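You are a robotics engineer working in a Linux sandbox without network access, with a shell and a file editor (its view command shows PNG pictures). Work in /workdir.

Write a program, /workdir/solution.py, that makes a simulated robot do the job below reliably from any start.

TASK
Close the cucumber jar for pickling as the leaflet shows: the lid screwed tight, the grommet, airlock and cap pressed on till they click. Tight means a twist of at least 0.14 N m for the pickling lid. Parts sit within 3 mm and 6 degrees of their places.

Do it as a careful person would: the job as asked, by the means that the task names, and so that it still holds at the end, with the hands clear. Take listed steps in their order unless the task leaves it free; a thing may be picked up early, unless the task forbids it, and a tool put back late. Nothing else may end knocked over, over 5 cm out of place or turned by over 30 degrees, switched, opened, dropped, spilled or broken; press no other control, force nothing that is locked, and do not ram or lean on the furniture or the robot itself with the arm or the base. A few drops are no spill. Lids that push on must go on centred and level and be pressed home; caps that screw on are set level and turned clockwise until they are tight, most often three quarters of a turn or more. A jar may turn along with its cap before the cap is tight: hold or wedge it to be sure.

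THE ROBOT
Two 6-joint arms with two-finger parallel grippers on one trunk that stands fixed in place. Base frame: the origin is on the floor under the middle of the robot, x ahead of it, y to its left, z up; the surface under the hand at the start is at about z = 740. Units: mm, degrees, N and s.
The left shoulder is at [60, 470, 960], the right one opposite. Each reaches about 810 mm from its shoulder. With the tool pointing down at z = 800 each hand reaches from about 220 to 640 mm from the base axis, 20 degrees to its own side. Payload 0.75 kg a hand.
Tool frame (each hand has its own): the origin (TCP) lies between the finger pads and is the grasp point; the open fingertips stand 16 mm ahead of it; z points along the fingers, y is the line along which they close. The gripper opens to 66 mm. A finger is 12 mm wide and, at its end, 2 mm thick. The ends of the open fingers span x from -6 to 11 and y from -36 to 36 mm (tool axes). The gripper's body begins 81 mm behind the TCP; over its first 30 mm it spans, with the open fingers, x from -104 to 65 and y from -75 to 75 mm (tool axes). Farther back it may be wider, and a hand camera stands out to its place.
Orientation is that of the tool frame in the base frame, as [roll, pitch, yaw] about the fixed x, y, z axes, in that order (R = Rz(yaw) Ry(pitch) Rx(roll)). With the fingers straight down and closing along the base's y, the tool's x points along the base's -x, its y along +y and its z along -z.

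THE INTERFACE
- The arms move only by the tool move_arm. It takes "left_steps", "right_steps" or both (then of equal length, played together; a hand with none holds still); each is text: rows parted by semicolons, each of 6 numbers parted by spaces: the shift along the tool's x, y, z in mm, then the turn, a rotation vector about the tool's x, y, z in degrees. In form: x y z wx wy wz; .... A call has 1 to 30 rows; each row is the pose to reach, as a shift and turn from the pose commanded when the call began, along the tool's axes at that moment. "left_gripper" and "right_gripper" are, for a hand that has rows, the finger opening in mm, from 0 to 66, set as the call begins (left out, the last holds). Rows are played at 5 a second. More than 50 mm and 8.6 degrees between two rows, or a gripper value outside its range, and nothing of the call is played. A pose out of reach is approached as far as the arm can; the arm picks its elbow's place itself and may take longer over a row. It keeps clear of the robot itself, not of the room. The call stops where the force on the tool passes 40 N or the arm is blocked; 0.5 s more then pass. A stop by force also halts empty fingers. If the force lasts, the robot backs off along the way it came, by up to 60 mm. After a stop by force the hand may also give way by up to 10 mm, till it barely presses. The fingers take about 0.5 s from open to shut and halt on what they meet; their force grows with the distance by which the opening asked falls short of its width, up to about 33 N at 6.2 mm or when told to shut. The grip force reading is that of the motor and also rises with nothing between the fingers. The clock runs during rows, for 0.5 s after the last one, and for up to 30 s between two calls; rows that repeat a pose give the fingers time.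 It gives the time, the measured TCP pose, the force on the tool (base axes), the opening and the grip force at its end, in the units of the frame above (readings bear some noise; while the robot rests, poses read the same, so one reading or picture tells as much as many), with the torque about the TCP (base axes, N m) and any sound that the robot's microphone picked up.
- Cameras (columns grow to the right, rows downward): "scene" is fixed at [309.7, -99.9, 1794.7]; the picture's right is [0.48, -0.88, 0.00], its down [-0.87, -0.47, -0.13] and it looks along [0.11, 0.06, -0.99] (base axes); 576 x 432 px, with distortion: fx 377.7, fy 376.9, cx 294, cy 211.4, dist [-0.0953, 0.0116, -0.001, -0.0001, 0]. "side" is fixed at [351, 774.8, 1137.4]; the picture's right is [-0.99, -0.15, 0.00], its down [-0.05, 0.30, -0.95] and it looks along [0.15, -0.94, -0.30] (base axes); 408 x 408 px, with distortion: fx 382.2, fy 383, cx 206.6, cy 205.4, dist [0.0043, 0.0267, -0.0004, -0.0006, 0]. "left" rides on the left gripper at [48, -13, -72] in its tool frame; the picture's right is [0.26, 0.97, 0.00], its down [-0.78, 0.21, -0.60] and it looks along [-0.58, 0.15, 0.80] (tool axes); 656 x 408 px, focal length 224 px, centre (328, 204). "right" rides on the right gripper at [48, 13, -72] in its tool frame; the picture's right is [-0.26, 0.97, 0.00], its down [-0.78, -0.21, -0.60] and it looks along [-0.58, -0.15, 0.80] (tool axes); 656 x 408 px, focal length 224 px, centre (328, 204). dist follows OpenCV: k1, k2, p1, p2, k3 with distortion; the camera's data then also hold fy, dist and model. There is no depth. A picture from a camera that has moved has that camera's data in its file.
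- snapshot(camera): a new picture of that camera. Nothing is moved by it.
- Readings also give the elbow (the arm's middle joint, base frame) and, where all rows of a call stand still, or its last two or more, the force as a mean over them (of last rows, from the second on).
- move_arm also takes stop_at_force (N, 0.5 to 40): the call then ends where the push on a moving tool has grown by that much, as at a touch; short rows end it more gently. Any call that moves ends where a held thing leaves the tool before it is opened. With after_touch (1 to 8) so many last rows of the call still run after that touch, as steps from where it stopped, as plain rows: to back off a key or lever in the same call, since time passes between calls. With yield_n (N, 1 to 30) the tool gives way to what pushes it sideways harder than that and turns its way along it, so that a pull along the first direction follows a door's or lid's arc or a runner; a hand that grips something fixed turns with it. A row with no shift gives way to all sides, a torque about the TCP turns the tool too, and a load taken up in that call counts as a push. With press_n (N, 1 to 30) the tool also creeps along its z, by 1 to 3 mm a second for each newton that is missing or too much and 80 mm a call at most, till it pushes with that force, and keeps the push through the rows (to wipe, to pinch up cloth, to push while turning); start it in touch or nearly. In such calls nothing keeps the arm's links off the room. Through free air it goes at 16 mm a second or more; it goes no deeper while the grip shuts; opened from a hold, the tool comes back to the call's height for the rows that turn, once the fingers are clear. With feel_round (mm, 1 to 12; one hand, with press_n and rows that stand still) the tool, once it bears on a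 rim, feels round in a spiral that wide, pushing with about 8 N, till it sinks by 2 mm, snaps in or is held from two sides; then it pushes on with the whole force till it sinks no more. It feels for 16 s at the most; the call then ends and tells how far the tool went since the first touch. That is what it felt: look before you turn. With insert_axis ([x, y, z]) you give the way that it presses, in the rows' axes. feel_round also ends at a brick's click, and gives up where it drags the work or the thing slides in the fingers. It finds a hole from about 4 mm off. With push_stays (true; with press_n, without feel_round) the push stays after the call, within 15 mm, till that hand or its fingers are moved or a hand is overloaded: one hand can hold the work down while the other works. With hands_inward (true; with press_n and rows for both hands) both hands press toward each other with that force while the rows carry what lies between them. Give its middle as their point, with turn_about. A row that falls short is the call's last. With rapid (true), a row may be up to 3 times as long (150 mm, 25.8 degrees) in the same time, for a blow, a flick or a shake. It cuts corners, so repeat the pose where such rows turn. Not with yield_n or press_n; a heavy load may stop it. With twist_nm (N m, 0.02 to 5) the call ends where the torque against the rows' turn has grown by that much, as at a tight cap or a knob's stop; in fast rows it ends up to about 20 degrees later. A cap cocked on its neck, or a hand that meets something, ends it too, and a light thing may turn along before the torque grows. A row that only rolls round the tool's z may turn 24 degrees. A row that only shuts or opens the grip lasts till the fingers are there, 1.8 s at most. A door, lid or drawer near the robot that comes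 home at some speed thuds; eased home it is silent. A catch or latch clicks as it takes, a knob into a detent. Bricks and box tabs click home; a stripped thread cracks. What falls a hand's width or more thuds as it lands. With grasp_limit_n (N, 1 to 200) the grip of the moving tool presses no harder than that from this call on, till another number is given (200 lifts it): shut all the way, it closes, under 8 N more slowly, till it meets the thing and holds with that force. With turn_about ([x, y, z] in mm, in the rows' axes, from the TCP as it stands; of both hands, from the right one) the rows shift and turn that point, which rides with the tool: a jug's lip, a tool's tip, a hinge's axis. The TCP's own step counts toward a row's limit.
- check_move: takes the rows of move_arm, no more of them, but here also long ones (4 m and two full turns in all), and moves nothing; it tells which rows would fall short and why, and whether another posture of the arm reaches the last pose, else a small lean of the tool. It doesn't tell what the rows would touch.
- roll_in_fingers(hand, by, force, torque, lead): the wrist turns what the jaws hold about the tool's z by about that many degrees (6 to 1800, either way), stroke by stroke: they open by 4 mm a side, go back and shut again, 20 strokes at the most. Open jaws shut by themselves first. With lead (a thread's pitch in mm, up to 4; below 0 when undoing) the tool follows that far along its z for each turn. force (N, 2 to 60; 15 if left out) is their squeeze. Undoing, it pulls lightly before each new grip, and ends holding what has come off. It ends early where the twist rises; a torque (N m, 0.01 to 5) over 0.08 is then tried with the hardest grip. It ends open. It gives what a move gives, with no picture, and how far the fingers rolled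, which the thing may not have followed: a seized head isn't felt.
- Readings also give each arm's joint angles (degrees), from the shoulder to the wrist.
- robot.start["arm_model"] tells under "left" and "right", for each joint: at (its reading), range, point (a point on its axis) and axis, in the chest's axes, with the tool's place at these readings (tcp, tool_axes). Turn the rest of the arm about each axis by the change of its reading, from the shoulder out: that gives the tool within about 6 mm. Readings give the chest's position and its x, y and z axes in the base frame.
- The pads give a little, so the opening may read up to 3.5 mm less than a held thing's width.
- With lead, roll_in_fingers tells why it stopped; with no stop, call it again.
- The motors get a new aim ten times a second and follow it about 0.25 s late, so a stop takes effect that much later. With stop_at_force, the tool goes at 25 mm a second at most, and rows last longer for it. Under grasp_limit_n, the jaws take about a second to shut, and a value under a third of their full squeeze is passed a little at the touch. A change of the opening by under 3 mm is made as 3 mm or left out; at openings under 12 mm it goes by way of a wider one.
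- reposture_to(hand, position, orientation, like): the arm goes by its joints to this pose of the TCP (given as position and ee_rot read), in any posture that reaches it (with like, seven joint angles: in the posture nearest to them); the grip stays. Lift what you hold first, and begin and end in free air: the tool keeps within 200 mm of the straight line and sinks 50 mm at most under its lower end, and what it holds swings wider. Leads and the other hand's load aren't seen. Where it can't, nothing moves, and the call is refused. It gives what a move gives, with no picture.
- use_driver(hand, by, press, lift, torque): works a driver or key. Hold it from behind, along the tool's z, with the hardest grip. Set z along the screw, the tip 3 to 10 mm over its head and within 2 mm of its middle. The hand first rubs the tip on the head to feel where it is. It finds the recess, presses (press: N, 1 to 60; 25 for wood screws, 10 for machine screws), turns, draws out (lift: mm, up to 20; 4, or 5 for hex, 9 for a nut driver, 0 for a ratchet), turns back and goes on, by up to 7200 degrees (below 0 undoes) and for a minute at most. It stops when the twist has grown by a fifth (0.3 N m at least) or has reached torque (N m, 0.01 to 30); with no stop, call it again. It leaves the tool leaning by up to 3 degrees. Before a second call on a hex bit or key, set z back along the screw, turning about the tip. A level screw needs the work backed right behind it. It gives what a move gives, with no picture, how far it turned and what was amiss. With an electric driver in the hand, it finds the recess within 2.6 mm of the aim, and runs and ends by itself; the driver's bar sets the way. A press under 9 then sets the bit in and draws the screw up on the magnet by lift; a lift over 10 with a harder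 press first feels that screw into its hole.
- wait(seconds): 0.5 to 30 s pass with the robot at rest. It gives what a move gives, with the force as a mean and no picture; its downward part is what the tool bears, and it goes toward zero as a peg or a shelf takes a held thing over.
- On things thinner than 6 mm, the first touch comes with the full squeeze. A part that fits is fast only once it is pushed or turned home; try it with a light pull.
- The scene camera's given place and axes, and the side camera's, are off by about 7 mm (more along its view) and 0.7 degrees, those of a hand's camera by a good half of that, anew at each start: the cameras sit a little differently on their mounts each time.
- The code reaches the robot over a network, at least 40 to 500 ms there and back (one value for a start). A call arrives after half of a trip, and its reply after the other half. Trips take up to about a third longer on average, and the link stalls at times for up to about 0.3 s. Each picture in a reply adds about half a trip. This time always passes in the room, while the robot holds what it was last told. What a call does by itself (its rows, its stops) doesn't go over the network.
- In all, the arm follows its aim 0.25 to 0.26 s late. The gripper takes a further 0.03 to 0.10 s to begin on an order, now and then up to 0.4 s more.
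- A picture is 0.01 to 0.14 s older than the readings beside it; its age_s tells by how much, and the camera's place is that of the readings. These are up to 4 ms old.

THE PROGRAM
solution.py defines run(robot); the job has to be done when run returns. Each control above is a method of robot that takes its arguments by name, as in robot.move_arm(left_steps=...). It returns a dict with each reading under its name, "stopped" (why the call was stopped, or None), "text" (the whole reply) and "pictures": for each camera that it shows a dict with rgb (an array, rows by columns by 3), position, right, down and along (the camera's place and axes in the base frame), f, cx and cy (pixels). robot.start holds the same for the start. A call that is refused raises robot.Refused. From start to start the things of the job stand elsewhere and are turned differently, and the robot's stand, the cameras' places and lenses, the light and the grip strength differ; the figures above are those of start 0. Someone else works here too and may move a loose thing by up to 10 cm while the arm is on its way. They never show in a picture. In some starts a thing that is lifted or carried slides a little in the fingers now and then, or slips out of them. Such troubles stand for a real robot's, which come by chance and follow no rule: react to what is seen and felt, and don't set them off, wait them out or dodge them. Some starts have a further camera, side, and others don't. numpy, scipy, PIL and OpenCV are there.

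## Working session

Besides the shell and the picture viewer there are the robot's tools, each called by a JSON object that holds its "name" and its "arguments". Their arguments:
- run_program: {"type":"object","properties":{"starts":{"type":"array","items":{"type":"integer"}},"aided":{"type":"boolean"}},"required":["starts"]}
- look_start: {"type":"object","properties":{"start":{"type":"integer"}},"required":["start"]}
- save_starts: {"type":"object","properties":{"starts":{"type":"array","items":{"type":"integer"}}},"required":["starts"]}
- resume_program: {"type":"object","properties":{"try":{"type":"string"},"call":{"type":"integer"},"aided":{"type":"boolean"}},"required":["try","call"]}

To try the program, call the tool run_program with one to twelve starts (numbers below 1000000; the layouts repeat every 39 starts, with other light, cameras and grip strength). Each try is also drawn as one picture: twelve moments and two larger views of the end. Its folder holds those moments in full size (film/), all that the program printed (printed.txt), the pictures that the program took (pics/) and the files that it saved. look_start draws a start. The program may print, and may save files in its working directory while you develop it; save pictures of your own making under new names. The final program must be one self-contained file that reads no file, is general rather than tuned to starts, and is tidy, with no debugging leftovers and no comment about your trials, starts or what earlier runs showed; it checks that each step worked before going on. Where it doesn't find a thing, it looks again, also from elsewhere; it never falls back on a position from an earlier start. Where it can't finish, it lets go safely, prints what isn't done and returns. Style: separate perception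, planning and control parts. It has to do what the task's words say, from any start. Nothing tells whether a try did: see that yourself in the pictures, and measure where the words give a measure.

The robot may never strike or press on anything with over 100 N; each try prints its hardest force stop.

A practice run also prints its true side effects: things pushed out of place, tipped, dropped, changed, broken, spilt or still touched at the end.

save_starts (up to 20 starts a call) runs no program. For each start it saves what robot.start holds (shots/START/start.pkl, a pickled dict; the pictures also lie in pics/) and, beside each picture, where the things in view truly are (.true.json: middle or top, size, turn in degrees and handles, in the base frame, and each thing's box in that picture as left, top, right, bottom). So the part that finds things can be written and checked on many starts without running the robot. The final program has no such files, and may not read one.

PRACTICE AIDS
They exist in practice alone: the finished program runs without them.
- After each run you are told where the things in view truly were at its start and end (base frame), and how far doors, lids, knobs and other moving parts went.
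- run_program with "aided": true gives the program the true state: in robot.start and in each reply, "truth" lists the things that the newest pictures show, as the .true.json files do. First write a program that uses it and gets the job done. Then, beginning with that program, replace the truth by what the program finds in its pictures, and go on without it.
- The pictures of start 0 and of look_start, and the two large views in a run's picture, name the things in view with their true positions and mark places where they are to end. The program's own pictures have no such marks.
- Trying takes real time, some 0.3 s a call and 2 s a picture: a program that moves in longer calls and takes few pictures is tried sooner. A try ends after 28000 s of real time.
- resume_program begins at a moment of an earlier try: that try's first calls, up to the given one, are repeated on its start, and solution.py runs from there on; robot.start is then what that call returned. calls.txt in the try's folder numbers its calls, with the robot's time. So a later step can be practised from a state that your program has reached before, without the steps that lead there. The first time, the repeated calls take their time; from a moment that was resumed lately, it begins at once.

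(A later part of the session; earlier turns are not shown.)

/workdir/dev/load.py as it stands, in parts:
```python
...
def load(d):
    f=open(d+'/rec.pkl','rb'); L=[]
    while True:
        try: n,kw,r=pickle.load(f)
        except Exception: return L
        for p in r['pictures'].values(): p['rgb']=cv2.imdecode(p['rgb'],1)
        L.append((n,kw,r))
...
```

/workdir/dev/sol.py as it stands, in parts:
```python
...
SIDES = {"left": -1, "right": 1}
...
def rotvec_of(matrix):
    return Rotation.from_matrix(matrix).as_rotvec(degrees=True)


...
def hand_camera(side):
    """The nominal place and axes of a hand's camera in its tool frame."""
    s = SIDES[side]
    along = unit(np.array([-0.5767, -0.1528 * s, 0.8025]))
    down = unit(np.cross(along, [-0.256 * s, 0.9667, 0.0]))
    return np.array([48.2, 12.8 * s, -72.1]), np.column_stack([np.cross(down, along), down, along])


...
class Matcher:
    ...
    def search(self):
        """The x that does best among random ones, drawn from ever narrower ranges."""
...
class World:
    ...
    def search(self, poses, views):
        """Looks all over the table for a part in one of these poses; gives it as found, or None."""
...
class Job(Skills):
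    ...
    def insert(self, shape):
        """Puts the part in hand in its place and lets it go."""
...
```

```bash
cd /workdir && cat dev/src/40_control.py dev/src/45_skills.py
```

```text
# =============================================================================================
# Control: moving the soft arms
# =============================================================================================

JOINT_STIFFNESS = np.array([1.4, 4.4, 4.1, 1.5, 2.0, 1.0])         # N m per degree
JOINT_FRICTION = np.array([0.22, 0.68, 0.38, 0.06, 0.06, 0.22])    # in degrees of command
ROW_SHIFT, ROW_TURN, MOST_ROWS = 45.0, 8.0, 30


def gravity_lead(q):
    """How far the command has to lead the joints to bear the arm's weight."""
    upper, fore = np.sin(np.radians([q[1] + 11.0, q[1] + q[2]]))
    return np.array([0.0, -1.15 * upper - 0.45 * fore, -0.35 * fore, 0.0, -0.25, 0.0])


def push_lead(side, q, push, point):
    """How far the command has to lead for a point of the tool to push straight down."""
    return -push * np.degrees(arm_jacobian(side, q, point)[2]) / 1000 / JOINT_STIFFNESS


def row_lengths(side, path):
    """How many rows of the greatest length it takes from each point of a joint path to the next."""
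    _, _, tcp, axes = arm_chain(side, path)
    shift = np.linalg.norm(np.diff(tcp, axis=0), axis=1)
    swing = np.linalg.norm(rotvec_of(axes[1:] @ np.swapaxes(axes[:-1], 1, 2)), axis=1)
    return np.maximum(shift / ROW_SHIFT, swing / ROW_TURN) + 1e-9


def interpolated(path, marks, at):
    """The joint angles at some marks, of a path whose points have the given marks."""
    return np.column_stack([np.interp(at, marks, joint) for joint in np.transpose(path)])


def in_reach(path):
    if not np.isfinite(path).all():
        raise Trouble("a pose is out of reach")


class Arm:
    """One arm's readings, and the joint angles that it is thought to be commanded to."""

    def __init__(self, side, reply):
        self.side = side
        self.read(reply)
        self.bias = np.zeros(6)    # the lead that is needed beyond gravity_lead
        self.restart()

    def restart(self):
        """At the start and after a stop, the arm is commanded to stay where it is."""
        self.command = self.holding(self.q)
        self.drag = np.zeros(6)    # how far each joint's friction is taken up, from -1 to 1

    def read(self, reply):
        axes = Rotation.from_euler("xyz", reply[self.side + "_ee_rot"], degrees=True).as_matrix()
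        self.q = arm_joints(self.side, np.array(reply[self.side + "_position"], float), axes)
        self.opening = reply[self.side + "_grip_width"]
        self.squeeze = reply[self.side + "_grip_force"]
        self.force = np.array(reply.get(self.side + "_mean force", reply[self.side + "_ft_force"]))
        self.torque = np.array(reply[self.side + "_torque"], float)

    def holding(self, q):
        """The command under which the joints rest at q without any strain."""
        return q + gravity_lead(q) + self.bias

    def learn_bias(self):
        self.bias += 0.5 * (self.command - JOINT_FRICTION * self.drag - self.holding(self.q))

    def steps(self, commands):
        """The rows that take the command through these joint angles; they then count as sent."""
        _, _, tcp, axes = arm_chain(self.side, np.vstack([self.command, commands]))
        rows = np.hstack([(tcp[1:] - tcp[0]) @ axes[0], rotvec_of(axes[0].T @ axes[1:])])
        for change in np.diff(np.vstack([self.command, commands]), axis=0):
            self.drag = np.clip(self.drag + change / JOINT_FRICTION, -1, 1)
        self.command = np.array(commands[-1])
        return "; ".join(" ".join(f"{value:.3f}" for value in row) for row in rows)

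    def commands_along(self, path, push=0.0, point=(0.0, 0.0, 0.0)):
        """Commands for a joint path, led by what weight, friction and a push will hold back."""
        commands = []
        for before, q in zip([self.q, *path], path):
            lead = push_lead(self.side, q, push, point)
            way = np.tanh((q - before + np.clip(lead, -0.3, 0.3)) / 0.2)
            commands.append(self.holding(q) + lead + JOINT_FRICTION * way)
        return commands


class Body:
    """The robot's two arms, its cameras and its microphone."""

    def __init__(self, robot):
        self.robot = robot
        self.arms = {side: Arm(side, robot.start) for side in SIDES}
        self.clicks = 0            # how many fits were heard to snap in and not to pop out again

    def listen(self, reply):
        heard = str(reply.get("heard"))
        self.clicks += heard.count("snap") + heard.count("click") - heard.count("pop")
        return reply

    def send(self, commands, opening=None, **options):
        """Plays joint commands, given for each arm that moves; tells why they stopped, if so."""
        paths = {side: in_reach([self.arms[side].command, *rows]) for side, rows in commands.items()}
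        lengths = np.max([row_lengths(side, path) for side, path in paths.items()], axis=0)
        marks = np.concatenate([row + np.linspace(0, 1, int(length / 1.04) + 2)[1:]
                                for row, length in enumerate(lengths)])
        for batch in np.array_split(marks, (len(marks) - 1) // MOST_ROWS + 1):
            for side, path in paths.items():
                rows = interpolated(path, np.arange(len(path)), batch)
                options[side + "_steps"] = self.arms[side].steps(rows)
                if opening is not None:
                    options[side + "_gripper"] = float(opening)
            reply = self.listen(self.robot.move_arm(**options))
            for arm in self.arms.values():
                arm.read(reply)
            if reply["stopped"]:
                for side in paths:
                    self.arms[side].restart()
                return reply["stopped"]
        return None

    def travel(self, paths, opening=None):
        """Moves one arm or both through free air along joint paths, easing into the end."""
        fine, marks = {}, {}
        for side, path in paths.items():
            corners = [self.arms[side].command, *self.arms[side].commands_along(in_reach(path))]
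            fine[side] = np.vstack([np.linspace(a, b, 40) for a, b in zip(corners, corners[1:])])
            marks[side] = np.r_[0.0, np.cumsum(row_lengths(side, fine[side]))]
        length = max(0.3, *(each[-1] for each in marks.values()))
        rows = int(np.ceil(length + 0.6))
        shares = np.r_[np.linspace(0, 1 - min(0.25 / length, 0.4), rows + 1)[1:], 1.0]
        stopped = self.send({side: interpolated(fine[side], marks[side], shares * marks[side][-1])
                             for side in paths}, opening)
        if stopped:
            raise Trouble(f"the arm did not get there: {stopped}")
        for side in paths:
            self.arms[side].learn_bias()

    def bear(self, side, path, push, point, **options):
        """Follows a fine joint path while a point of the tool pushes straight down."""
        arm = self.arms[side]
        commands = arm.commands_along(in_reach(path), push, point)
        return self.send({side: [(arm.command + commands[0]) / 2, *commands]}, **options)

    def relax(self, side):
        """Takes all strain off the joints where they stand."""
        arm = self.arms[side]
        self.send({side: np.linspace(arm.command, arm.holding(arm.q), 4)[1:]})

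    def grip(self, side, opening, rows=2, **options):
        self.send({side: [self.arms[side].command] * rows}, opening, **options)

    def miss(self, side, goal, point):
        """How far a point of the tool is from where it would be at the goal's joint angles."""
        _, _, tcp, axes = arm_chain(side, in_reach([goal, self.arms[side].q]))
        return np.subtract(*(tcp + axes @ point))

    def nudge(self, side, goal, point, height_weight=0.7):
        """Moves a point of the tool a short way to its goal, sparing joints that would reverse."""
        arm = self.arms[side]
        slope = arm_jacobian(side, arm.q, point)
        weights = np.array([2.0, 2.0, height_weight, 1.2, 1.2, 0.3])
        wanted = np.r_[self.miss(side, goal, point), slope[3:] @ (goal - arm.q)] * weights
        slope = slope * weights[:, None]
        options = []
        for used in product((0, 1), repeat=3):
            part = slope * np.r_[used, 1, 1, 1]
            change = np.linalg.solve(part.T @ part + 0.3 * np.eye(6), part.T @ wanted)
            slack = np.tanh(np.abs(change) / 0.03) * JOINT_FRICTION * (np.sign(change) - arm.drag)
            doubt = part * (0.25 * np.abs(slack) + 0.06)
            options.append((np.sum((wanted - part @ change)**2) + np.sum(doubt**2), change + slack))
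        change = min(options, key=lambda option: option[0])[1]
        rows = int(np.linalg.norm(wanted[:3] / weights[:3]) / 8) + 1
        return self.send({side: arm.command + np.outer(np.r_[1:rows + 1, rows] / rows, change)})

    def picture(self, camera):
        opening = self.arms[camera].opening if camera in SIDES else None
        reply = self.listen(self.robot.snapshot(camera=camera))
        return View(camera, reply["pictures"][camera], opening)
# Poses of the left hand for looking round: TCP, heading, tilt and sideways lean.
SURVEY = (((260, 200, 1060), 0, -5, 0), ((430, 190, 1050), 25, -12, -14),
          ((440, 300, 1040), 10, -6, 14), ((380, 400, 1050), 85, 12, 10),
          ((290, 300, 1070), 55, -15, -14))
PARKED = ((300, 540, 1110), 10, 0, 0)
STEEP = 3.0                    # the slant of a look from straight above


def posture(side, tcp, heading, tilt, lean, lift=0.0):
    s = SIDES[side]
    axes = hand_axes(s * heading, tilt) @ about(0, s * lean)
    return arm_joints(side, np.array(tcp) * [1.0, -s, 1.0] + lift * UP, axes)


def table_poses(shape, fallen=False):
    """The ways in which a part may rest on the table, at the origin."""
    if shape is AIRLOCK:
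        axes = level_axes(24)[:12] + [-UP] * fallen
    elif shape in (GROMMET, FLOAT, CAP) and fallen:
        axes = [UP, -UP] + level_axes(12, lying_lean(shape)) * (shape is not CAP)
    else:
        axes = [UP]
    return [resting(shape, axis=axis) for axis in axes]


class Skills:
    """Looking, carrying and feeling, with one arm at a time while the other one is parked."""

    def __init__(self, robot):
        self.body, self.world = Body(robot), World()
        self.planner, self.rig = Planner(self.world), self.world.rig
        self.views = {}            # the newest view of each camera
        self.working = None        # the arm that is not parked
        self.hold = None           # the stance in which a part is held

    # ---- Moving

    @property
    def arm(self):
        return self.body.arms[self.working]

    @property
    def load(self):
        """The part in the working hand, in its tool frame."""
        return self.hold.held if self.hold and self.hold.side == self.working else None

    def tool(self):
        return self.rig.tool(self.working, self.arm.q)

    def feel_load(self):
        if self.hold and self.body.arms[self.hold.side].opening < self.hold.grip.radius:
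            shape, self.hold = self.hold.held.shape, None
            raise Trouble(f"the {shape.name} has slipped out of the fingers")

    def go(self, side, q, opening=None):
        """Moves an arm on a clear way to these joint angles; an empty hand takes this opening."""
        if side != self.working:
            self.park()
        self.working = side
        opening = None if self.load else opening
        width = max(opening or 0, self.arm.opening)
        self.body.travel({side: self.planner.route(side, self.arm.q, q, width, self.load)}, opening)
        self.feel_load()

    def park(self):
        if self.working:
            self.go(self.working, posture(self.working, *PARKED))
        self.working = None

    def slide(self, stance, thing, end):
        """Moves the tool straight up or down to a height over its stance on a thing."""
        start = self.offset(stance, thing, stance.pinch)[2]
        rises = np.linspace(start, end, int(abs(end - start) / 20) + 2)[1:]
        self.body.travel({stance.side: self.planner.joints(stance, thing, rises)})
        self.feel_load()

    def back_off(self):
        """Takes the working hand up and away from whatever it is at, empty fingers opened."""
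        self.body.relax(self.working)
        if not self.load and self.arm.squeeze > 1.5:
            self.body.grip(self.working, min(self.arm.opening + 12, WIDE_OPEN))
        tcp, axes = self.tool()
        for way in (UP, -axes[:, 2]):
            path = self.rig.joints(self.working, tcp + np.outer([20, 40, 60], way), axes)
            if np.isfinite(awkwardness(path)).all() and np.abs(path - self.arm.q).max() < 40:
                self.body.travel({self.working: path})
                return

    def offset(self, stance, thing, point):
        """How far a point of the tool is from where the stance on the thing has it."""
        return -self.body.miss(stance.side, self.planner.joints(stance, thing), point)

    def step(self, stance, thing, point, height, **options):
        """One short move of a point of the tool toward a height over its place."""
        self.body.nudge(stance.side, self.planner.joints(stance, thing, height), point, **options)
        self.feel_load()
        return self.offset(stance, thing, point)

    def centre(self, stance, thing, point, height):
        for _ in range(8):
            if level_length(self.offset(stance, thing, point)) < 0.7:
                return
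            self.step(stance, thing, point, height)

    def feel_down(self, stance, thing, point, lowest, gates=()):
        """Lowers a point of the tool toward its place; tells whether it came to bear on something.

        It is centred anew just over each of the heights in gates.
        """
        offset, free, patience = self.offset(stance, thing, point), self.arm.force[2], 6
        for _ in range(40):
            height = offset[2]
            if height < lowest:
                break
            gate = max([gate for gate in gates if gate < height - 1], default=None)
            gap = height - (gate or 0)
            if gate and gap < 6 and level_length(offset) > 1 and patience:
                stride, patience = 0.4, patience - 1
            else:
                stride = np.clip(gap - 4.5, 3.5, 12)
            offset = self.step(stance, thing, point, max(height - stride, lowest - 1.5))
            stuck = height - offset[2] < 0.5 * stride
            if self.arm.force[2] > max(free, 1) + (2.5 if stuck else 6):
                return True
            if not stuck or stride < 1:
                free = max(free, self.arm.force[2])
        return False

    # ---- Looking

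    def view(self, camera):
        self.views[camera] = self.rig.aim(self.body.picture(camera))
        return self.views[camera]

    def survey(self):
        """Looks round with both hands, calibrates the arms and finds what is on the table."""
        views = []
        for lift in (0.0, 50.0):
            for pose in SURVEY + (PARKED,):
                self.body.travel({side: [posture(side, *pose, lift)] for side in SIDES})
                views += map(self.body.picture, ["scene"] if pose is PARKED else SIDES)
            if self.world.calibrate(views):
                break
        else:
            raise Trouble("too few parts are in sight to calibrate the cameras")
        self.views = {view.camera: view for view in views}
        for shape in (JAR, BLOCK) + PARTS:
            if shape not in self.world.things:
                if thing := self.world.search(table_poses(shape), views):
                    self.world.put(thing)
        self.world.leaflet = find_leaflet(self.views["scene"], self.world.others())

    def sweep(self, poses):
        """Looks for a part in one of these poses from more and more places, until it is found."""
        views = []
        sides = [side for side in SIDES if not (self.hold and self.hold.side == side)]
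        for side in sorted(sides, key=lambda side: side != self.working):
            for pose in SURVEY:
                options = np.array([posture(side, *pose, lift) for lift in (0.0, 40.0, 80.0)])
                options = options[np.isfinite(awkwardness(options))]
                options = options[self.planner.clearance(side, options, WIDE_OPEN) > 25]
                if len(options):
                    self.go(side, options[0], WIDE_OPEN)
                    views.append(self.view(side))
                if len(views) > 1 and (thing := self.world.search(poses, views)):
                    return thing
        self.park()
        if thing := self.world.search(poses, [self.view("scene")] + views):
            return thing
        raise Trouble(f"the {poses[0].shape.name} is nowhere to be seen")

    def look(self, thing, side=None, q=None, opening=None, slant=35.0):
        """A view of a thing from a hand near these joint angles, or near where it is."""
        side, q = side or self.working, self.arm.q if q is None else q
        load = self.hold.held if self.hold and self.hold.side == side else None
        width = self.body.arms[side].opening if load or not opening else opening
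        self.go(side, self.planner.outlook(self.views[side], q, thing, width, load, slant), opening)
        return self.view(side)

    def look_down(self, thing):
        """A view of a thing from straight above, from a hand that is empty."""
        surcharges = {side: 3.0 * (side != self.working) for side in SIDES
                      if not (self.hold and self.hold.side == side)}
        top = max(other.hull()[..., 2].max() for other in [thing, *self.world.others()]
                  if level_length(other.middle - thing.middle) < 60)
        side, q = self.planner.over(thing.middle * LEVEL + (top + 70) * UP, surcharges)
        return self.look(thing, side, q, WIDE_OPEN, STEEP)

    def measure(self, shape, view):
        """Finds a part on the table anew in a close view, which also refines the calibration."""
        world, known = self.world, self.world.things[shape]
        fit = world.fit(view, known, spread_of(4, 1, 0, 4 * known.lying), self.load)
        if not (fit and fit.good):
            return False
        if np.linalg.norm(fit.thing.foot - known.foot) > 3:
            world.put(fit.thing)
        world.sight(view, list(world.marks), 1.5, self.load)
        world.adjust([view])
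        known = world.things[shape] if shape in world.marks else fit.thing
        fit = world.fit(view, known, spread_of(2, 0.5, 0, 2 * known.lying), self.load)
        if fit and fit.good:
            world.things[shape] = fit.thing
        return True

    def track(self, view, doubt=3.0, shape=None):
        """Finds the jar anew in a view, by its anchor or this part; tells whether it was seen."""
        known = self.world.things[shape or self.world.anchor]
        fit = self.world.fit(view, known, spread_of(doubt, 0.7), self.load)
        if not (fit and fit.good and fit.visible > 0.4):
            return False
        hazy = known.shape is JAR and self.load
        if not hazy or level_length(fit.thing.foot - known.foot) > 4:
            self.world.move_stack(fit.thing)
        return True

    def find_jar(self):
        """Looks at the jar from above, after searching the table for it if it has been moved."""
        world = self.world
        if self.track(self.look_down(world.things[world.anchor]), 4):
            return
        shape = LID if LID in world.stack else JAR
        height = world.things[LID].foot[2] if shape is LID else TABLE_Z
        world.move_stack(self.sweep([Thing(shape, height * UP)]))
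        if not self.track(self.look_down(world.things[world.anchor]), 5):
            raise Trouble("the jar does not show from above")

    def watch_load(self, view):
        """Looks at the part in hand and takes note if it has slid between the fingers."""
        tcp, axes = self.tool()
        expected, grip = self.load.carried(tcp, axes), self.hold.grip
        for doubt in (1.0, 3.0):
            spread = np.diag([2.0 * doubt, 0.3, 2.0 * doubt, 0.5, 3.0 * doubt, 0.5])
            fit = fit_outline(view, expected, spread @ block_diag(axes.T, axes.T))
            if fit.good:
                break
        squashed = max(2 * grip.radius - self.arm.opening - 1, 0)
        slid = (np.linalg.norm(fit.thing.foot - expected.foot) > 2 + squashed
                or angle_between(fit.thing.axis, expected.axis) > 3 + squashed)
        if fit.good and slid:
            self.hold = replace(self.hold, held=fit.thing.seen_from(tcp, axes))

    # ---- Handling

    def close_on(self, stance, thing):
        grip = stance.grip
        for _ in range(5):
            offset = self.step(stance, thing, stance.pinch, 0.0, height_weight=1.5)
            if np.linalg.norm(offset / [1.5, 1.5, 1.5]) < 1:
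                break
        self.body.grip(stance.side, 0, 4 if grip.force > 8 else 9, grasp_limit_n=grip.force)
        if not -7 < self.arm.opening - 2 * grip.radius < 2.5:
            raise Trouble(f"the fingers did not close on the {thing.shape.name}")

    def grasp(self, stance, thing):
        """Shuts the fingers on a part, which then counts as held and centred between them."""
        self.close_on(stance, thing)
        held, height = thing.seen_from(*self.tool()), stance.grip.height
        axis = unit(held.axis * [1, 0, 1])
        held = Thing(thing.shape, held.at(height) * [1, 0, 1] - height * axis, axis)
        self.hold = replace(stance, held=held)
        self.world.remove(thing.shape)

    def pick(self, stance):
        """Takes a part from where it lies and lifts it."""
        shape, side, world = stance.held.shape, stance.side, self.world
        hover = self.planner.joints(stance, world.things[shape], HOVER)
        if not self.measure(shape, self.look(world.things[shape], side, hover, stance.grip.opening)):
            raise Trouble(f"the {shape.name} is not where it was")
        thing = world.things[shape]
        hover = self.planner.joints(stance, thing, HOVER)
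        if np.abs(hover - self.arm.q).max() > 2:
            self.go(side, hover)
        self.slide(stance, thing, 7)
        fit = world.fit(self.view(side), thing, spread_of(1.5, 0.7, 0, 1.5 * thing.lying))
        if not (fit and fit.good):
            raise Trouble(f"the {shape.name} is not between the fingers")
        self.grasp(stance, fit.thing)
        self.slide(stance, fit.thing, HOVER)
        self.watch_load(self.view(side))

    def let_go(self, stance, thing, rise):
        """Opens the fingers from a part that rests in this pose, and takes the hand up."""
        self.hold = None
        self.body.grip(stance.side, stance.grip.opening)
        self.world.put(thing)
        self.slide(stance, thing, rise)

    def set_down(self, rest):
        stance = self.planner.headed(self.hold, rest)
        if not np.isfinite(stance.cost):
            raise Trouble(f"the {rest.shape.name} cannot be set down there")
        self.go(stance.side, self.planner.joints(stance, rest, HOVER))
        self.slide(stance, rest, 6)
        self.feel_down(stance, rest, stance.pinch, -5.0)
        self.body.relax(stance.side)
        self.let_go(stance, rest.moved(self.offset(stance, rest, stance.pinch) * LEVEL), HOVER)

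    def put_aside(self):
        """Sets the part in hand down wherever that is easiest."""
        rests = self.planner.rests(self.hold.held.shape, lying=True)
        self.set_down(min(rests, key=lambda rest: self.planner.headed(self.hold, rest).cost
                          + 50 * rest.lying))
```

```bash
cd /workdir && cat dev/src/50_job.py; cat dev/dbg.py; cat dev/rec.py
```

```text
# =============================================================================================
# The job
# =============================================================================================

@dataclass(frozen=True)
class Seat:
    """Heights of a part's underside over the table: where it enters, is let go and ends."""
    entry: float
    rest: float
    home: float
    clicks: int = 0            # how many fits have snapped in once this part is in place

    @property
    def gate(self):
        return self.entry - self.rest

    @property
    def rise(self):
        return self.gate + 22


SEATS = {PRESS: Seat(165, 122, 122), WEIGHT: Seat(165, 125.5, 125.5), LID: Seat(165, 159, 151.5),
         GROMMET: Seat(186.5, 180.5, 179, 1), AIRLOCK: Seat(196, 177, 176, 2),
         FLOAT: Seat(268, 241, 210, 2), CAP: Seat(268, 261, 260, 3)}
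# Shifts of the aim for each try at an opening that a part has missed.
AIMS = np.array([[0, 0, 0], [0, 0, 0], [1.5, 0, 0], [-1.5, 0, 0], [0, 1.5, 0], [0, -1.5, 0]])
PUSHES = (9, 12, 15, 18, 21, 24, 27, 30, 33, 36, 40)
THREAD_PITCH = 6.0
TIGHT = 0.14
ATTEMPTS = 6


class Job(Skills):
    """The leaflet's steps, each one checked and, if need be, done again."""

    def goal(self, shape):
        """The pose in which a part is to be let go."""
        things = self.world.things
        centre = things[LID if LID in self.world.stack else JAR].foot
        if shape is WEIGHT:
            stray = (things[PRESS].foot - centre) * LEVEL
            centre = centre + unit(stray) * max(level_length(stray) - 1, 0)
        return Thing(shape, centre * LEVEL + (TABLE_Z + SEATS[shape].rest) * UP)

    def on_table(self, shape):
        return shape in self.world.things and self.world.things[shape].foot[2] < TABLE_Z + 100

    def fetch(self, shape):
        """Gets a part into a hand that can put it in its place, by way of the table if need be."""
        rise = SEATS[shape].rise
        if self.hold and self.planner.headed(self.hold, self.goal(shape), rise).cost > 30:
            self.put_aside()
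        for _ in range(5):
            if self.hold:
                return
            goal = self.goal(shape)
            stance, rest = self.planner.first_leg(self.world.things[shape], goal, rise)
            self.pick(stance)
            if rest is not goal:
                self.set_down(rest)
        raise Trouble(f"the {shape.name} does not get to the jar")

    def aimed(self, shape):
        """The stance for the part in hand at its goal."""
        stance = self.planner.headed(self.hold, self.goal(shape), SEATS[shape].rise)
        if not np.isfinite(stance.cost):
            raise Trouble(f"the {shape.name} is held in a way that does not reach the jar")
        return stance

    def approach(self, shape):
        """Carries the part in hand to a little over its opening, looking at the jar on the way."""
        rise, stance = SEATS[shape].rise, self.aimed(shape)
        over = self.planner.joints(stance, self.goal(shape), rise)
        view = self.look(self.world.things[self.world.anchor], stance.side, over)
        self.watch_load(view)
        if not self.track(view):
            self.find_jar()
        stance = self.aimed(shape)
        self.go(stance.side, self.planner.joints(stance, self.goal(shape), rise))
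        return stance

    def lower(self, stance, goal):
        """Lowers the part in hand toward its goal; tells whether it got there."""
        shape, foot = goal.shape, stance.held.foot
        lowest = {GROMMET: -1.0, FLOAT: 1.5}.get(shape, -5.0)
        bears = self.feel_down(stance, goal, foot, lowest, [SEATS[shape].gate])
        if bears:
            self.body.relax(stance.side)
        self.watch_load(self.view(stance.side))
        height = self.offset(replace(stance, held=self.load), goal, self.load.foot)[2]
        if height < -3.5 and not bears and shape is not GROMMET:
            raise Trouble(f"nothing bears the {shape.name} where the jar was")
        return height < 3.5

    def insert(self, shape):
        """Puts the part in hand in its place and lets it go."""
        seat, stance = SEATS[shape], self.approach(shape)
        for aim in AIMS:
            self.slide(stance, self.goal(shape), seat.gate + 9)
            view = self.view(stance.side)
            self.watch_load(view)
            seen = [self.track(view, 1.5, each) for each in (LID, AIRLOCK)
                    if each in self.world.stack]
            if shape is FLOAT and not any(seen):
                raise Trouble("the airlock does not show under the float")
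            stance, goal = replace(stance, held=self.load), self.goal(shape).moved(aim)
            if self.lower(stance, goal):
                break
        else:
            raise Trouble(f"the {shape.name} does not go in")
        if shape is AIRLOCK:
            self.shove(shape, stance.held.foot, [push for push in PUSHES if push <= 30])
        self.leave(stance, goal)

    def leave(self, stance, goal):
        """Lets go of a part at its goal; one that has play there is centred first."""
        seat, foot = SEATS[goal.shape], stance.held.foot
        if goal.shape in (PRESS, WEIGHT, FLOAT):
            self.centre(stance, goal, foot, self.offset(stance, goal, foot)[2] + 1)
        thing = goal.moved(self.offset(stance, goal, foot) * LEVEL)
        self.world.stack.append(goal.shape)
        self.let_go(stance, thing, seat.rise + 10)
        if goal.shape is FLOAT:
            self.world.put(thing.moved((seat.home - seat.rest) * UP))

    def stray(self, shape):
        """Looks at a part in the jar from above; tells how far it is off the jar's middle."""
        world = self.world
        view = self.look(world.things[JAR], opening=WIDE_OPEN, slant=STEEP)
        for each in (shape, JAR):
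            fit = world.fit(view, world.things[each], spread_of(2, 0.7))
            if fit and fit.good:
                world.put(fit.thing)
            elif each is shape:
                raise Trouble(f"the {shape.name} does not show in the jar")
        return level_length(world.things[shape].foot - world.things[JAR].foot)

    def centre_in_jar(self, shape):
        """Takes the press or the weight again and shifts it until it is in the jar's middle."""
        for allowed in (1.4, 1.8, 2.2):
            if self.stray(shape) < allowed:
                return
            thing, seat = self.world.things[shape], SEATS[shape]
            stances = [stance.charged(3 * (stance.side != self.working))
                       for stance in self.planner.stances(thing, GRIPS[shape], seat.rise)]
            stance = stances[np.argmin(costs_of(stances))]
            self.go(stance.side, self.planner.joints(stance, thing, seat.rise), stance.grip.opening)
            self.slide(stance, thing, 7)
            self.grasp(stance, thing)
            self.world.stack.remove(shape)
            goal = Thing(shape, self.world.things[JAR].foot * LEVEL + thing.foot[2] * UP)
            self.leave(self.hold, goal)
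        if self.stray(shape) > 3:
            raise Trouble(f"the {shape.name} stays off the jar's middle")

    def swing(self, stance, lid, angle, push, step, **options):
        """Turns the lid clockwise while pushing on it; tells how far it got and if it stopped."""
        angles = np.linspace(0, angle, int(np.ceil(angle / step)) + 1)[1:]
        path = self.planner.joints(replace(stance, heading=stance.heading - angles), lid,
                                   -angles * THREAD_PITCH / 360)
        before = self.tool()[1]
        stopped = self.body.bear(stance.side, path, push, stance.pinch, **options)
        return rotvec_of(before @ self.tool()[1].T)[2], stopped

    def screw(self):
        """Screws the lid tight, stroke by stroke; the push on it keeps the jar from turning."""
        world, seat = self.world, SEATS[LID]
        stance, span = self.planner.stroke(world.things[LID], self.working)
        side, opening = stance.side, stance.grip.opening
        self.go(side, self.planner.joints(stance, world.things[LID], 22), opening)
        for _ in range(int(900 / span) + 3):
            if not self.track(self.view(side)):
                raise Trouble("the lid is not where it was")
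            lid = world.things[LID]
            self.slide(stance, lid, 5)
            self.close_on(stance, lid)
            angle, stopped = self.swing(stance, lid, max(span - 12, 25), 6, 7.5, twist_nm=TIGHT)
            lid = lid.moved(-angle * THREAD_PITCH / 360 * UP)
            turned, tight = replace(stance, heading=stance.heading - angle), False
            if stopped or self.arm.torque[2] > 1.5 * TIGHT:
                angle, _ = self.swing(turned, lid, 12, 14, 3)
                turned = replace(turned, heading=turned.heading - angle)
                tight = self.arm.torque[2] > TIGHT + 0.12
            self.body.relax(side)
            self.body.grip(side, opening)
            world.put(lid)
            if tight:
                self.slide(turned, lid, 45)
                if lid.foot[2] > TABLE_Z + seat.home + 3.5:
                    raise Trouble("the lid jams before it is down")
                return
            headings = np.linspace(turned.heading, stance.heading, int(span / 10) + 1)
            back = self.planner.joints(replace(stance, heading=headings), lid, 20)
            self.body.travel({side: [self.planner.joints(turned, lid, 8), *back]})
        raise Trouble("the lid does not get tight")

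    def shove(self, shape, point, pushes):
        """Pushes straight down, harder each time, until the part is heard to snap in."""
        q = self.arm.q
        for push in pushes:
            if self.body.clicks >= SEATS[shape].clicks:
                break
            if self.body.bear(self.working, [q] * 3, push, point):
                break
        self.body.relax(self.working)

    def press_home(self, shape):
        """Presses on a part with the fingertips until it clicks."""
        stance = self.planner.pressing(self.world.things[shape], self.working)
        over = self.planner.joints(stance, self.world.things[shape], 25)
        if stance.side != self.working:
            self.track(self.look(self.world.things[LID], stance.side, over))
        thing = self.world.things[shape]
        self.go(stance.side, self.planner.joints(stance, thing, 25), stance.grip.opening)
        self.slide(stance, thing, 8)
        if not self.feel_down(stance, thing, stance.pinch, -7.0, [1.0]):
            raise Trouble(f"the fingertips do not meet the {shape.name}")
        self.shove(shape, stance.pinch, PUSHES)
        self.slide(stance, thing, 35)
        if self.body.clicks < SEATS[shape].clicks:
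            raise Trouble(f"the {shape.name} did not click")

    def inspect(self, shape):
        """Looks whether a part sits upright on the jar's axis, at about its height."""
        world, seat = self.world, SEATS[shape]
        view = self.look(world.things[shape], opening=50, slant=STEEP if shape is FLOAT else 30)
        if shape is not LID:
            self.track(view, 2)
        known = world.things[shape]
        guess = Thing(shape, world.things[LID].foot * LEVEL + known.foot[2] * UP)
        play = {LID: 3.0, FLOAT: 1.5}.get(shape, 0.7)
        fit = world.fit(view, guess, spread_of(play, 2, 2))
        if not (fit and fit.good):
            raise Trouble(f"the {shape.name} does not show in its place")
        height = fit.thing.foot[2] - TABLE_Z
        highest = seat.home if shape is FLOAT else seat.rest
        if not seat.home - 4 < height < highest + 4 or angle_between(fit.thing.axis, UP) > 5:
            raise Trouble(f"the {shape.name} sits askew")
        if shape is LID:
            world.move_stack(Thing(LID, fit.thing.foot))
        else:
            world.put(guess)

    def fasten(self, shape):
        """Does what the leaflet asks once a part is in its place, and checks the outcome."""
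        if shape in (PRESS, WEIGHT):
            self.centre_in_jar(shape)
            return
        self.inspect(shape)
        if shape is LID:
            self.screw()
        elif self.body.clicks < SEATS[shape].clicks:
            self.press_home(AIRLOCK if shape is FLOAT else shape)
        else:
            return
        self.inspect(shape)

    def locate(self, shape):
        """Finds a part that is not held: on the jar, where it last lay, or anywhere else."""
        world, seat = self.world, SEATS[shape]
        if shape in world.stack:
            world.stack.remove(shape)
        if self.on_table(shape):
            if not self.measure(shape, self.look_down(world.things[shape])):
                world.remove(shape)
                world.put(self.sweep(table_poses(shape)))
            return
        heights = (seat.home, seat.rest, seat.entry)
        guesses = [Thing(shape, self.goal(shape).foot * LEVEL + (TABLE_Z + height) * UP)
                   for height in heights]
        world.put(guesses[-1])
        view = self.look_down(guesses[0])
        world.remove(shape)
        self.track(view)
        fits = [fit_outline(view, guess, spread_of(level, 2, lean))
                for guess, (level, lean) in product(guesses, ((1.5, 1.5), (6, 7)))]
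        fit = max(fits, key=lambda fit: fit.good + fit.support)
        if not fit.good:
            world.put(self.sweep(table_poses(shape, fallen=True)))
            return
        world.put(fit.thing)
        if fit.thing.foot[2] < TABLE_Z + seat.rest + 3.5 and angle_between(fit.thing.axis, UP) < 5:
            world.stack.append(shape)

    def recover(self, shape):
        """Backs off after trouble and finds out where the jar and the part are now."""
        if self.working:
            self.back_off()
        with suppress(Trouble):
            self.feel_load()
        if not self.on_table(shape):
            self.find_jar()
        if not self.hold:
            self.locate(shape)

    def place(self, shape):
        """One step of the leaflet, taken up again from how things are after any trouble."""
        for attempt in range(ATTEMPTS):
            try:
                if attempt:
                    self.recover(shape)
                if shape not in self.world.stack:
                    self.fetch(shape)
                    self.insert(shape)
                self.fasten(shape)
                return
            except Trouble as trouble:
                print(f"{shape.name}: {trouble}")
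        raise Trouble(f"the {shape.name} is not in place after {ATTEMPTS} attempts")

    def take_stock(self):
        """Finds the jar and the parts, looking again for any that the first look has missed."""
        self.survey()
        for shape in (JAR,) + PARTS:
            if shape not in self.world.things:
                self.world.put(self.sweep(table_poses(shape)))
        with suppress(Trouble):
            self.find_jar()

    def withdraw(self):
        """Sets down whatever is held and takes the hands clear."""
        for action in (self.back_off, self.put_aside, self.park):
            with suppress(Trouble):
                if self.working and (self.hold or action != self.put_aside):
                    action()


def run(robot):
    job, undone = Job(robot), list(PARTS)
    try:
        job.take_stock()
        while undone:
            job.place(undone[0])
            print(f"{undone.pop(0).name}: in place")
    except (Trouble, robot.Refused) as trouble:
        print(f"Stopped: {trouble}. Not done: {', '.join(shape.name for shape in undone)}.")
    job.withdraw()
import os as _os, time as _time, traceback as _tb
NAME={'jar':'cucumber jar','press':'pickle press','weight':'pickling weight','lid':'pickling lid','grommet':'grommet','airlock':'airlock','float':'airlock float','cap':'airlock cap','block':'airlock block'}
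DBG=dict(t=0,pic=0,ims={},robot=None)
def log(*a): print('%3d %5.1f'%(DBG['robot'].n,DBG['t']),*a,file=DBG['f'],flush=True)
def _wrap(cls,name,after=None,before=None):
    f=getattr(cls,name)
    def g(*a,**k):
        if before: before(*a,**k)
        r=f(*a,**k)
        if after: after(r,*a,**k)
        return r
    setattr(cls,name,g)
def tilt_of(h): return np.degrees(np.arctan2(-h.axis[0],-h.axis[2]))
def _sent(st,b,commands,opening=None,**k):
    r=DBG['robot'].last; DBG['t']=r['time_s']; side=list(commands)[0]; a=b.arms[side]; p=arm_chain(side,a.q)[2]
    ex={k:str(v)[:90] for k,v in r.items() if k in('heard','stopped') and v is not None}
    log('  mv',side[0],len(commands[side]),'p',p.round(1),'F',a.force.round(1),'tz',a.torque[2],'g',a.opening,a.squeeze,{k:v for k,v in k.items() if not k.endswith(('steps','gripper','_n'))} or '',ex or '')
_wrap(Body,'send',_sent)
_fit=fit_outline
def fit_outline(view,guess,spread,cover=()):
    f=_fit(view,guess,spread,cover)
    if getattr(view,'n',0) and view.pixel_size(guess.middle)<1.0:
        d=f.thing.foot-guess.foot
        if _sys._getframe(2).f_code.co_name!='sight': log('    fit p%d'%view.n,guess.shape.name,'%.2f/%.2f/%.2f'%(f.support,f.visible,f.colour),'d',d.round(1),'%.1f deg'%angle_between(f.thing.axis,guess.axis),'foot',f.thing.foot.round(1),'' if f.good else 'BAD')
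        im=DBG['ims'].setdefault(view.n,{}); im[guess.shape.name]=(view.project(outline(f.thing,view.place,4*view.pixel_size(guess.middle))[0]),f.good)
        out=np.clip(255*(view.image/255)**.8,0,255).astype(np.uint8)[:,:,::-1].copy()
        for uv,good in im.values():
            for x,y in np.round(uv).astype(int):
                if 0<=x<out.shape[1] and 0<=y<out.shape[0]: out[y,x]=(255,0,255) if good else (0,0,255)
        cv2.putText(out,str(view.n),(3,14),0,.5,(255,255,0),1); cv2.imwrite('p%03d.png'%view.n,out)
    return f
def _pic(v,b,c):
    if DBG.get('on'): v.n=DBG['robot'].n; cv2.imwrite('p%03d.png'%v.n,np.clip(v.image,0,255).astype(np.uint8)[:,:,::-1])
_wrap(Body,'picture',_pic)
_wrap(Skills,'survey',lambda r,j:(DBG.update(on=1),log('SURVEY',*['%s %s'%(k.name,t.middle[:2].round()) for k,t in j.world.things.items()])))
_wrap(Skills,'pick',None,lambda j,s:log('PICK',s.held.shape.name,s.side,'tilt %.0f head %.0f cost %.1f'%(tilt_of(s.held),s.heading,s.cost),j.world.things[s.held.shape].middle.round(1)))
_wrap(Skills,'grasp',lambda r,j,s,t:log('HELD',(j.load.foot-s.held.foot).round(1),j.load.axis))
_wrap(Skills,'watch_load',lambda r,j,v:j.hold is DBG['h'] or log('SLID',(j.load.foot-DBG['h'].held.foot).round(1),'%.1f deg'%angle_between(j.load.axis,DBG['h'].held.axis)),lambda j,v:DBG.update(h=j.hold))
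for _n in ('sweep','find_jar','set_down','centre','put_aside','back_off'): _wrap(Skills,_n,None,lambda *a,_n=_n,**k:log(_n.upper()))
for _n in ('insert','screw','press_home','inspect','locate','leave'): _wrap(Job,_n,None,lambda *a,_n=_n,**k:log(_n.upper()))
_wrap(Job,'stray',lambda r,j,s:(log('STRAY %.1f'%r,(j.world.things[s].foot-j.world.things[JAR].foot)[:2].round(1))))
_wrap(Job,'lower',lambda r,*a:log('LOWERED',r))
_wrap(Job,'place',None,lambda j,s:checkpoint(j,s.name))
def _tr(s,*a): log('TROUBLE',*a)
Trouble.__init__=_tr
def truth(*names):
    T=DBG['robot'].snapshot(camera='scene').get('truth') or []
    log('TRUTH',*['%s %s %s yaw %s tilt %s |'%(n,t['centre'],t['foot_top_z'],t['yaw'],t['tilt']) for n in names for t in T if t['name']==NAME[n]])
class _P(_pk.Pickler):
    def persistent_id(s,o):
        if isinstance(o,Shape): return o.name
        if isinstance(o,Recorder): return 'ROBOT'
    def reducer_override(s,o):
        if isinstance(o,type) and globals().get(o.__name__) is o and o.__module__==Job.__module__: return eval,('__import__("builtins")._G["%s"]'%o.__name__,)
        if isinstance(o,View): return _pk.copyreg._reconstructor if 0 else __import__('copyreg')._reconstructor,(View,object,None),{**o.__dict__,'image':np.zeros(o.image.shape[:2]+(0,),np.uint8),'free':None,'cache':{}}
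        return NotImplemented
class _U(_pk.Unpickler):
    def persistent_load(s,n): return DBG['robot'] if n=='ROBOT' else globals()[n.upper()]
__import__('builtins')._G=globals()
def checkpoint(job,tag,extra=None):
    n=DBG['robot'].n; log('CHECKPOINT',tag,'call',n)
    with open('ck_%s.pkl'%tag,'wb') as f: _P(f).dump((job,extra,n))
def restore(path):
    job,extra,DBG['robot'].n=_U(open('/workdir/runs/'+path+'.pkl','rb')).load(); DBG['on']=1
    for a in job.body.arms.values(): a.__dict__.setdefault('bias',np.zeros(6))
    return job,extra
def begin(robot):
    DBG['f']=open('log.txt','w'); DBG['robot']=Recorder(robot); return DBG['robot']
_wrap(Skills,'step',lambda r,*a,**k:log('    off',r.round(1)))
_wrap(Job,'swing',lambda r,*a,**k:log('    swung',r[0].round(0)))
_wrap(Planner,'stroke',lambda r,*a:log('STROKE',r[0].side,'tilt %.0f head %.0f cost %.1f'%(tilt_of(r[0].held),r[0].heading,r[0].cost),r[1]))
_run=run
def run(robot):
    try: _run(begin(robot))
    except Exception: log('CRASH',_tb.format_exc()); raise
    log('END')
import pickle as _pk, sys as _sys
np.set_printoptions(precision=2, suppress=True, linewidth=170)
class Recorder:
    """Writes every call and reply to rec.pkl (a stream of pickles)."""
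    def __init__(s, robot):
        s._r=robot; s.start=robot.start; s.Refused=robot.Refused; s.f=open('rec.pkl','wb'); s.n=0; s.last=robot.start; s.put('start',{},robot.start)
    def put(s,name,kw,r):
        r=dict(r); r['pictures']={k:dict(p,rgb=cv2.imencode('.png',p['rgb'],[cv2.IMWRITE_PNG_COMPRESSION,1])[1]) for k,p in (r.get('pictures') or {}).items()}
        _pk.dump((name,kw,r),s.f); s.f.flush()
    def __getattr__(s,name):
        def call(**kw):
            r=getattr(s._r,name)(**kw); s.n+=1; s.put(name,kw,r); s.last=r; return r
        return call
```

```bash
cd /workdir && cat dev/ck.py && cat dev/load.py | head -40 && cat dev/t_plan.py && python3 - <<'E'
import pickle
s=pickle.load(open('shots/7/start.pkl','rb'))
print({k:v for k,v in s['pictures']['left'].items() if k!='rgb'})
print(s['left_position'],s['left_ee_rot'], [k for k in s])
E
```

```text
"""Offline: load a checkpoint of a run and its recording."""
import sys,os,pickle,numpy as np
sys.path.insert(0,'/workdir/dev')
from load import *
import builtins
G={'__name__':'solx'}
import types
mod=types.ModuleType('solx'); sys.modules['solx']=mod
exec(compile(open('/workdir/dev/sol.py').read(),'sol.py','exec'),mod.__dict__)
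globals().update({k:v for k,v in mod.__dict__.items() if not k.startswith('__')})
builtins._G=mod.__dict__
np.set_printoptions(precision=2,suppress=True,linewidth=170)
class U(pickle.Unpickler):
    def persistent_load(s,n): return None if n=='ROBOT' else mod.__dict__[n.upper()]
def ck(run,tag): return U(open(f'/workdir/runs/{run}/ck_{tag}.pkl','rb')).load()[0]
def rec(run): return load('/workdir/runs/'+run)
def qof(r,side):
    return arm_joints(side,np.array(r[side+'_position'],float),Rotation.from_euler('xyz',r[side+'_ee_rot'],degrees=True).as_matrix())
def viewof(job,L,n):
    name,kw,r=L[n]; cam=kw['camera']
    op=next(x[2][cam+'_grip_width'] for x in L[n::-1] if cam+'_grip_width' in x[2]) if cam in SIDES else None
    return job.rig.aim(View(cam,r['pictures'][cam],op))
import pickle,cv2,glob,json,numpy as np
def load(d):
    f=open(d+'/rec.pkl','rb'); L=[]
    while True:
        try: n,kw,r=pickle.load(f)
        except Exception: return L
        for p in r['pictures'].values(): p['rgb']=cv2.imdecode(p['rgb'],1)
        L.append((n,kw,r))
def truth0(s):
    T={}
    for f in glob.glob(f'/workdir/shots/{s}/pics/*.true.json'):
        for t in json.load(open(f))['things']: T[t['name']]=t
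    return T
def montage(ims,cols,out,sc=1):
    ims=[cv2.resize(i,None,fx=sc,fy=sc,interpolation=cv2.INTER_AREA if sc<1 else cv2.INTER_CUBIC) for i in ims]
    h=max(i.shape[0] for i in ims);w=max(i.shape[1] for i in ims)
    W=np.zeros((h*-(-len(ims)//cols),w*cols,3),np.uint8)
    for k,im in enumerate(ims): W[h*(k//cols):h*(k//cols)+im.shape[0],w*(k%cols):w*(k%cols)+im.shape[1]]=im
    cv2.imwrite(out,W[:,:,::-1])
from t_survey import *
SEAT={PRESS:121,WEIGHT:124,LID:151,GROMMET:178,AIRLOCK:177,FLOAT:240,CAP:260}
RISE={PRESS:65,WEIGHT:60,LID:35,GROMMET:35,AIRLOCK:45,FLOAT:50,CAP:35}
def world(s):
    T=truth0(s); w=World()
    for sh in (JAR,BLOCK)+PARTS:
        t=T.get(NAME[sh.name])
        if t: w.put(resting(sh,t['centre'],about(2,t['yaw']+90)[:,0] if sh is AIRLOCK else UP))
    t=T.get('pickling leaflet')
    if t: a=about(2,t['yaw']+90)[:,0]; w.leaflet=Leaflet(np.r_[t['centre'][:2],740]-98*a,a,214)
    return w
def tilt(st): return round(float(np.degrees(np.arctan2(-st.held.axis[0],-st.held.axis[2]))))
if __name__=='__main__':
  print({s.name:round(float(lying_lean(s))) for s in PARTS})
  for s in (map(int,sys.argv[1:]) if sys.argv[1:] else range(39)):
    w=world(s); P=Planner(w); out=[]; t0=time.time()
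    for sh in PARTS:
        goal=Thing(sh,w.things[JAR].at(SEAT[sh])); o=sh.name[:2]+':'
        try:
          while sh in w.things:
            st,to=P.first_leg(w.things[sh],goal,RISE[sh]); rise=RISE[sh] if to is goal else HOVER; e=P.headed(st,to,rise); o+='%s%d%s'%(st.side[0],tilt(st),'' if st.cost<8 else '[%.0f]'%st.cost)
            q0=P.joints(st,w.things[sh],HOVER); w.remove(sh); P.route(st.side,q0,P.joints(e,to,rise),st.grip.opening,st.held); w.put(to)
            if to is goal: o+='(%.1f)'%e.cost; break
        except Trouble as e: o+='!'+str(e)[:12]
        w.put(goal); w.stack.append(sh); out.append(o.ljust(17))
    print(s,'%.0fs'%(time.time()-t0),*out)
{'position': array([ 266.5,  154.6, 1126.8]), 'right': array([-0.2535,  0.9672,  0.0194]), 'down': array([0.7841, 0.1936, 0.5896]), 'along': array([ 0.5664,  0.1647, -0.8075]), 'f': 223.9, 'cx': 328.0, 'cy': 204.0, 'age_s': 0.03}
[311.9, 168.1, 1057.6] [179.0, -0.8, 179.8] ['stopped', 'text', 'time_s', 'left_position', 'left_ee_rot', 'left_ft_force', 'left_torque', 'left_grip_width', 'left_grip_force', 'left_joint angles', 'left_elbow', 'right_position', 'right_ee_rot', 'right_ft_force', 'right_torque', 'right_grip_width', 'right_grip_force', 'right_joint angles', 'right_elbow', 'chest position', 'chest axes', 'pictures', 'arm_model']
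```

```bash
cd /workdir && cat > /tmp/a.py <<'E'
import sys; sys.path.insert(0,'/workdir/dev')
from ck import *
for s in range(0,39):
    r=pickle.load(open(f'/workdir/shots/{s}/start.pkl','rb')); o=[]
    for side in SIDES:
        p=r['pictures'][side]; A=Rotation.from_euler('xyz',r[side+'_ee_rot'],degrees=True).as_matrix()
        G=np.column_stack([p['right'],p['down'],p['along']]); pl,ax=hand_camera(side)
        o+= [((p['position']-np.array(r[side+'_position']))@A-pl)@ax, np.linalg.norm(rotvec_of(A.T@G@ax.T)).round(2)]
    if s%3==0 or s==7: print(s,*o)
import re,glob
for d in sorted(glob.glob('/workdir/runs/020_*')):
    for i,(n,kw,r) in enumerate(load(d)):
        m=re.search(r'.*leant.*',r['text'])
        if m: print(d[-8:],i,m.group(0)[:120])
E
python3 /tmp/a.py | head -40; cat dev/t_survey.py | head -30
```

```text
0 [ 0.61 -0.83  0.35] 0.13 [-0.36  0.03 -0.52] 0.1
3 [-0.76 -0.38  0.16] 0.11 [-0.02  0.52 -0.36] 0.11
6 [ 0.13 -0.94 -0.2 ] 0.09 [ 0.03  0.37 -0.18] 0.05
7 [-0.15 -0.44  3.8 ] 0.09 [ 0.19  0.33 -0.25] 0.06
9 [ 0.09 -0.54  0.06] 0.09 [-0.17  0.22 -0.38] 0.09
12 [-0.65  0.16  0.8 ] 0.03 [ 0.1   0.71 -0.42] 0.07
15 [0.51 0.13 0.3 ] 0.14 [ 0.11 -0.01 -0.94] 0.14
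18 [ 0.46 -0.41  0.01] 0.09 [-0.43  0.08 -0.53] 0.1
21 [ 0.3  -0.53  2.43] 0.1 [-0.64  0.44 -0.39] 0.11
24 [-0.13 -0.57 -0.16] 0.05 [-0.49  0.26 -0.47] 0.15
27 [ 0.46 -0.21 -0.08] 0.04 [-0.41  0.16 -0.54] 0.09
30 [ 0.63 -1.1  -0.28] 0.14 [-0.21 -0.07 -0.58] 0.1
33 [0.44 0.23 0.31] 0.12 [ 0.    0.02 -0.48] 0.13
36 [ 0.23 -0.15  0.29] 0.07 [ 0.12  0.04 -1.01] 0.03
0_start6 268 the right forearm leant on something, up to 8 N
0_start6 270 the right forearm leant on something, up to 21 N
0_start6 271 the right forearm leant on something, up to 27 N
0_start6 272 the right forearm leant on something, up to 44 N
0_start6 273 the right forearm leant on something, up to 14 N
0_start6 274 the right forearm leant on something, up to 21 N
0_start6 275 the right forearm leant on something, up to 21 N
0_start6 276 the right forearm leant on something, up to 21 N
0_start6 277 the right forearm leant on something, up to 7 N
0_start6 286 the right forearm leant on something, up to 18 N
import sys,time; sys.path.insert(0,'dev')
from load import *
from sol import *
np.set_printoptions(precision=1,suppress=True,linewidth=170)
NAME={'jar':'cucumber jar','press':'pickle press','weight':'pickling weight','lid':'pickling lid','grommet':'grommet','airlock':'airlock','float':'airlock float','cap':'airlock cap','block':'airlock block'}
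def views_of(L): return [View(c,p,65.9 if c in SIDES else None) for n,k,r in L[1:] for c,p in r['pictures'].items()]
def draw(v,things,sc=1,mask=True):
    im=np.clip(v.image,0,255).astype(np.uint8)
    if mask: im[cv2.morphologyEx(v.free,cv2.MORPH_GRADIENT,np.ones((2,2)))>.5]=(0,255,255)
    im=cv2.resize(im,None,fx=sc,fy=sc,interpolation=cv2.INTER_CUBIC)
    for t in things:
        for u in v.project(outline(t,v.place,3*v.pixel_size(t.middle))[0]):
            x,y=np.round((u+.5)*sc-.5).astype(int)
            if 0<=x<im.shape[1] and 0<=y<im.shape[0]: im[y:y+1+(sc>1),x:x+1+(sc>1)]=(255,0,255)
    return im
def calibrate(V,verbose=False):
    rig=Rig(); t0=time.time()
    for c in rig.values:
        own=[v for v in V if v.camera==c]; rig.wood[c]=wood_tone(own)
        if c in SIDES: rig.learn_mount(own)
    for v in V: rig.aim(v)
    t1=time.time(); marks={}
    for sh in (PRESS,WEIGHT,LID,FLOAT,CAP):
        F=[(v,*search_table([v],sh)) for v in V]
        if verbose: print(sh.name,[(round(f[2],2),*(f[1].foot[:2].astype(int).tolist() if f[1] else [])) for f in F])
        F=[f for f in F if f[2]>.45]
        M=np.array([f[1].middle for f in F]); W=np.exp(-(np.linalg.norm(M-M[:,None],axis=2)/80)**2)*[f[2]**2 for f in F]; w=W[np.argmax(W.sum(1))]
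        marks[sh]=rig.add_landmark(w@M/w.sum())
        for v,t,_ in F:
            if np.linalg.norm(t.middle-w@M/w.sum())<120: rig.add_sighting(v,marks[sh],t)
```

```bash
cd /workdir && cat > /tmp/a.py <<'E'
import sys; sys.path.insert(0,'/workdir/dev')
from ck import *
import glob
for d in sorted(glob.glob('/workdir/runs/020_*')):
    L=load(d); last=None; D={'left':[],'right':[]}
    for n,kw,r in L:
        if 'left_position' in r: last=r
        for side,p in r['pictures'].items():
            if side in SIDES:
                A=Rotation.from_euler('xyz',last[side+'_ee_rot'],degrees=True).as_matrix()
                pl,ax=hand_camera(side)
                D[side].append(((p['position']-np.array(last[side+'_position']))@A-pl)@ax)
    print(d[-7:],*[f"{s} start {D[s][0]} med {np.median(D[s][1:],axis=0)} mad {1.5*np.median(np.abs(D[s][1:]-np.median(D[s][1:],axis=0)),axis=0)}" for s in D],sep='\n   ')
E
python3 /tmp/a.py | head -40
```

```text
_start0
   left start [ 0.61 -0.83  0.35] med [ 0.37 -0.84 -0.08] mad [0.34 0.32 0.46]
   right start [-0.36  0.03 -0.52] med [-0.23  0.09 -0.69] mad [0.27 0.28 0.19]
_start1
   left start [ 0.15 -0.54  0.1 ] med [ 0.34 -0.81 -0.11] mad [0.54 0.1  0.33]
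   right start [-0.51  0.05 -0.6 ] med [-0.13  0.01 -0.75] mad [0.26 0.17 0.19]
_start2
   left start [0.08 0.23 0.59] med [0.54 0.02 0.21] mad [0.44 0.43 0.39]
   right start [ 0.39  0.09 -0.59] med [ 0.25  0.32 -0.31] mad [0.25 0.22 0.26]
_start3
   left start [-0.76 -0.38  0.16] med [-0.48 -0.24  0.34] mad [0.25 0.25 0.38]
   right start [-0.02  0.52 -0.36] med [-0.39  0.57 -0.41] mad [0.34 0.26 0.16]
_start4
   left start [0.7  0.23 0.5 ] med [ 0.5  -0.64 -0.21] mad [0.26 0.33 0.45]
   right start [ 0.05  0.09 -0.61] med [ 0.26  0.1  -0.69] mad [0.26 0.27 0.27]
_start5
   left start [-0.13  0.09  0.1 ] med [0.13 0.02 0.3 ] mad [0.27 0.26 0.27]
   right start [ 0.05  0.67 -0.4 ] med [ 0.07  0.33 -0.43] mad [0.16 0.3  0.22]
_start6
   left start [ 0.13 -0.94 -0.2 ] med [-0.21 -0.51  0.11] mad [0.34 0.23 0.19]
   right start [ 0.03  0.37 -0.18] med [-0.37  0.26 -0.56] mad [0.21 0.21 0.22]
_start7
   left start [-0.15 -0.44  3.8 ] med [-0.25 -0.33  3.96] mad [0.2  0.41 0.33]
   right start [ 0.19  0.33 -0.25] med [-0.12  0.42 -0.29] mad [0.26 0.3  0.25]
```

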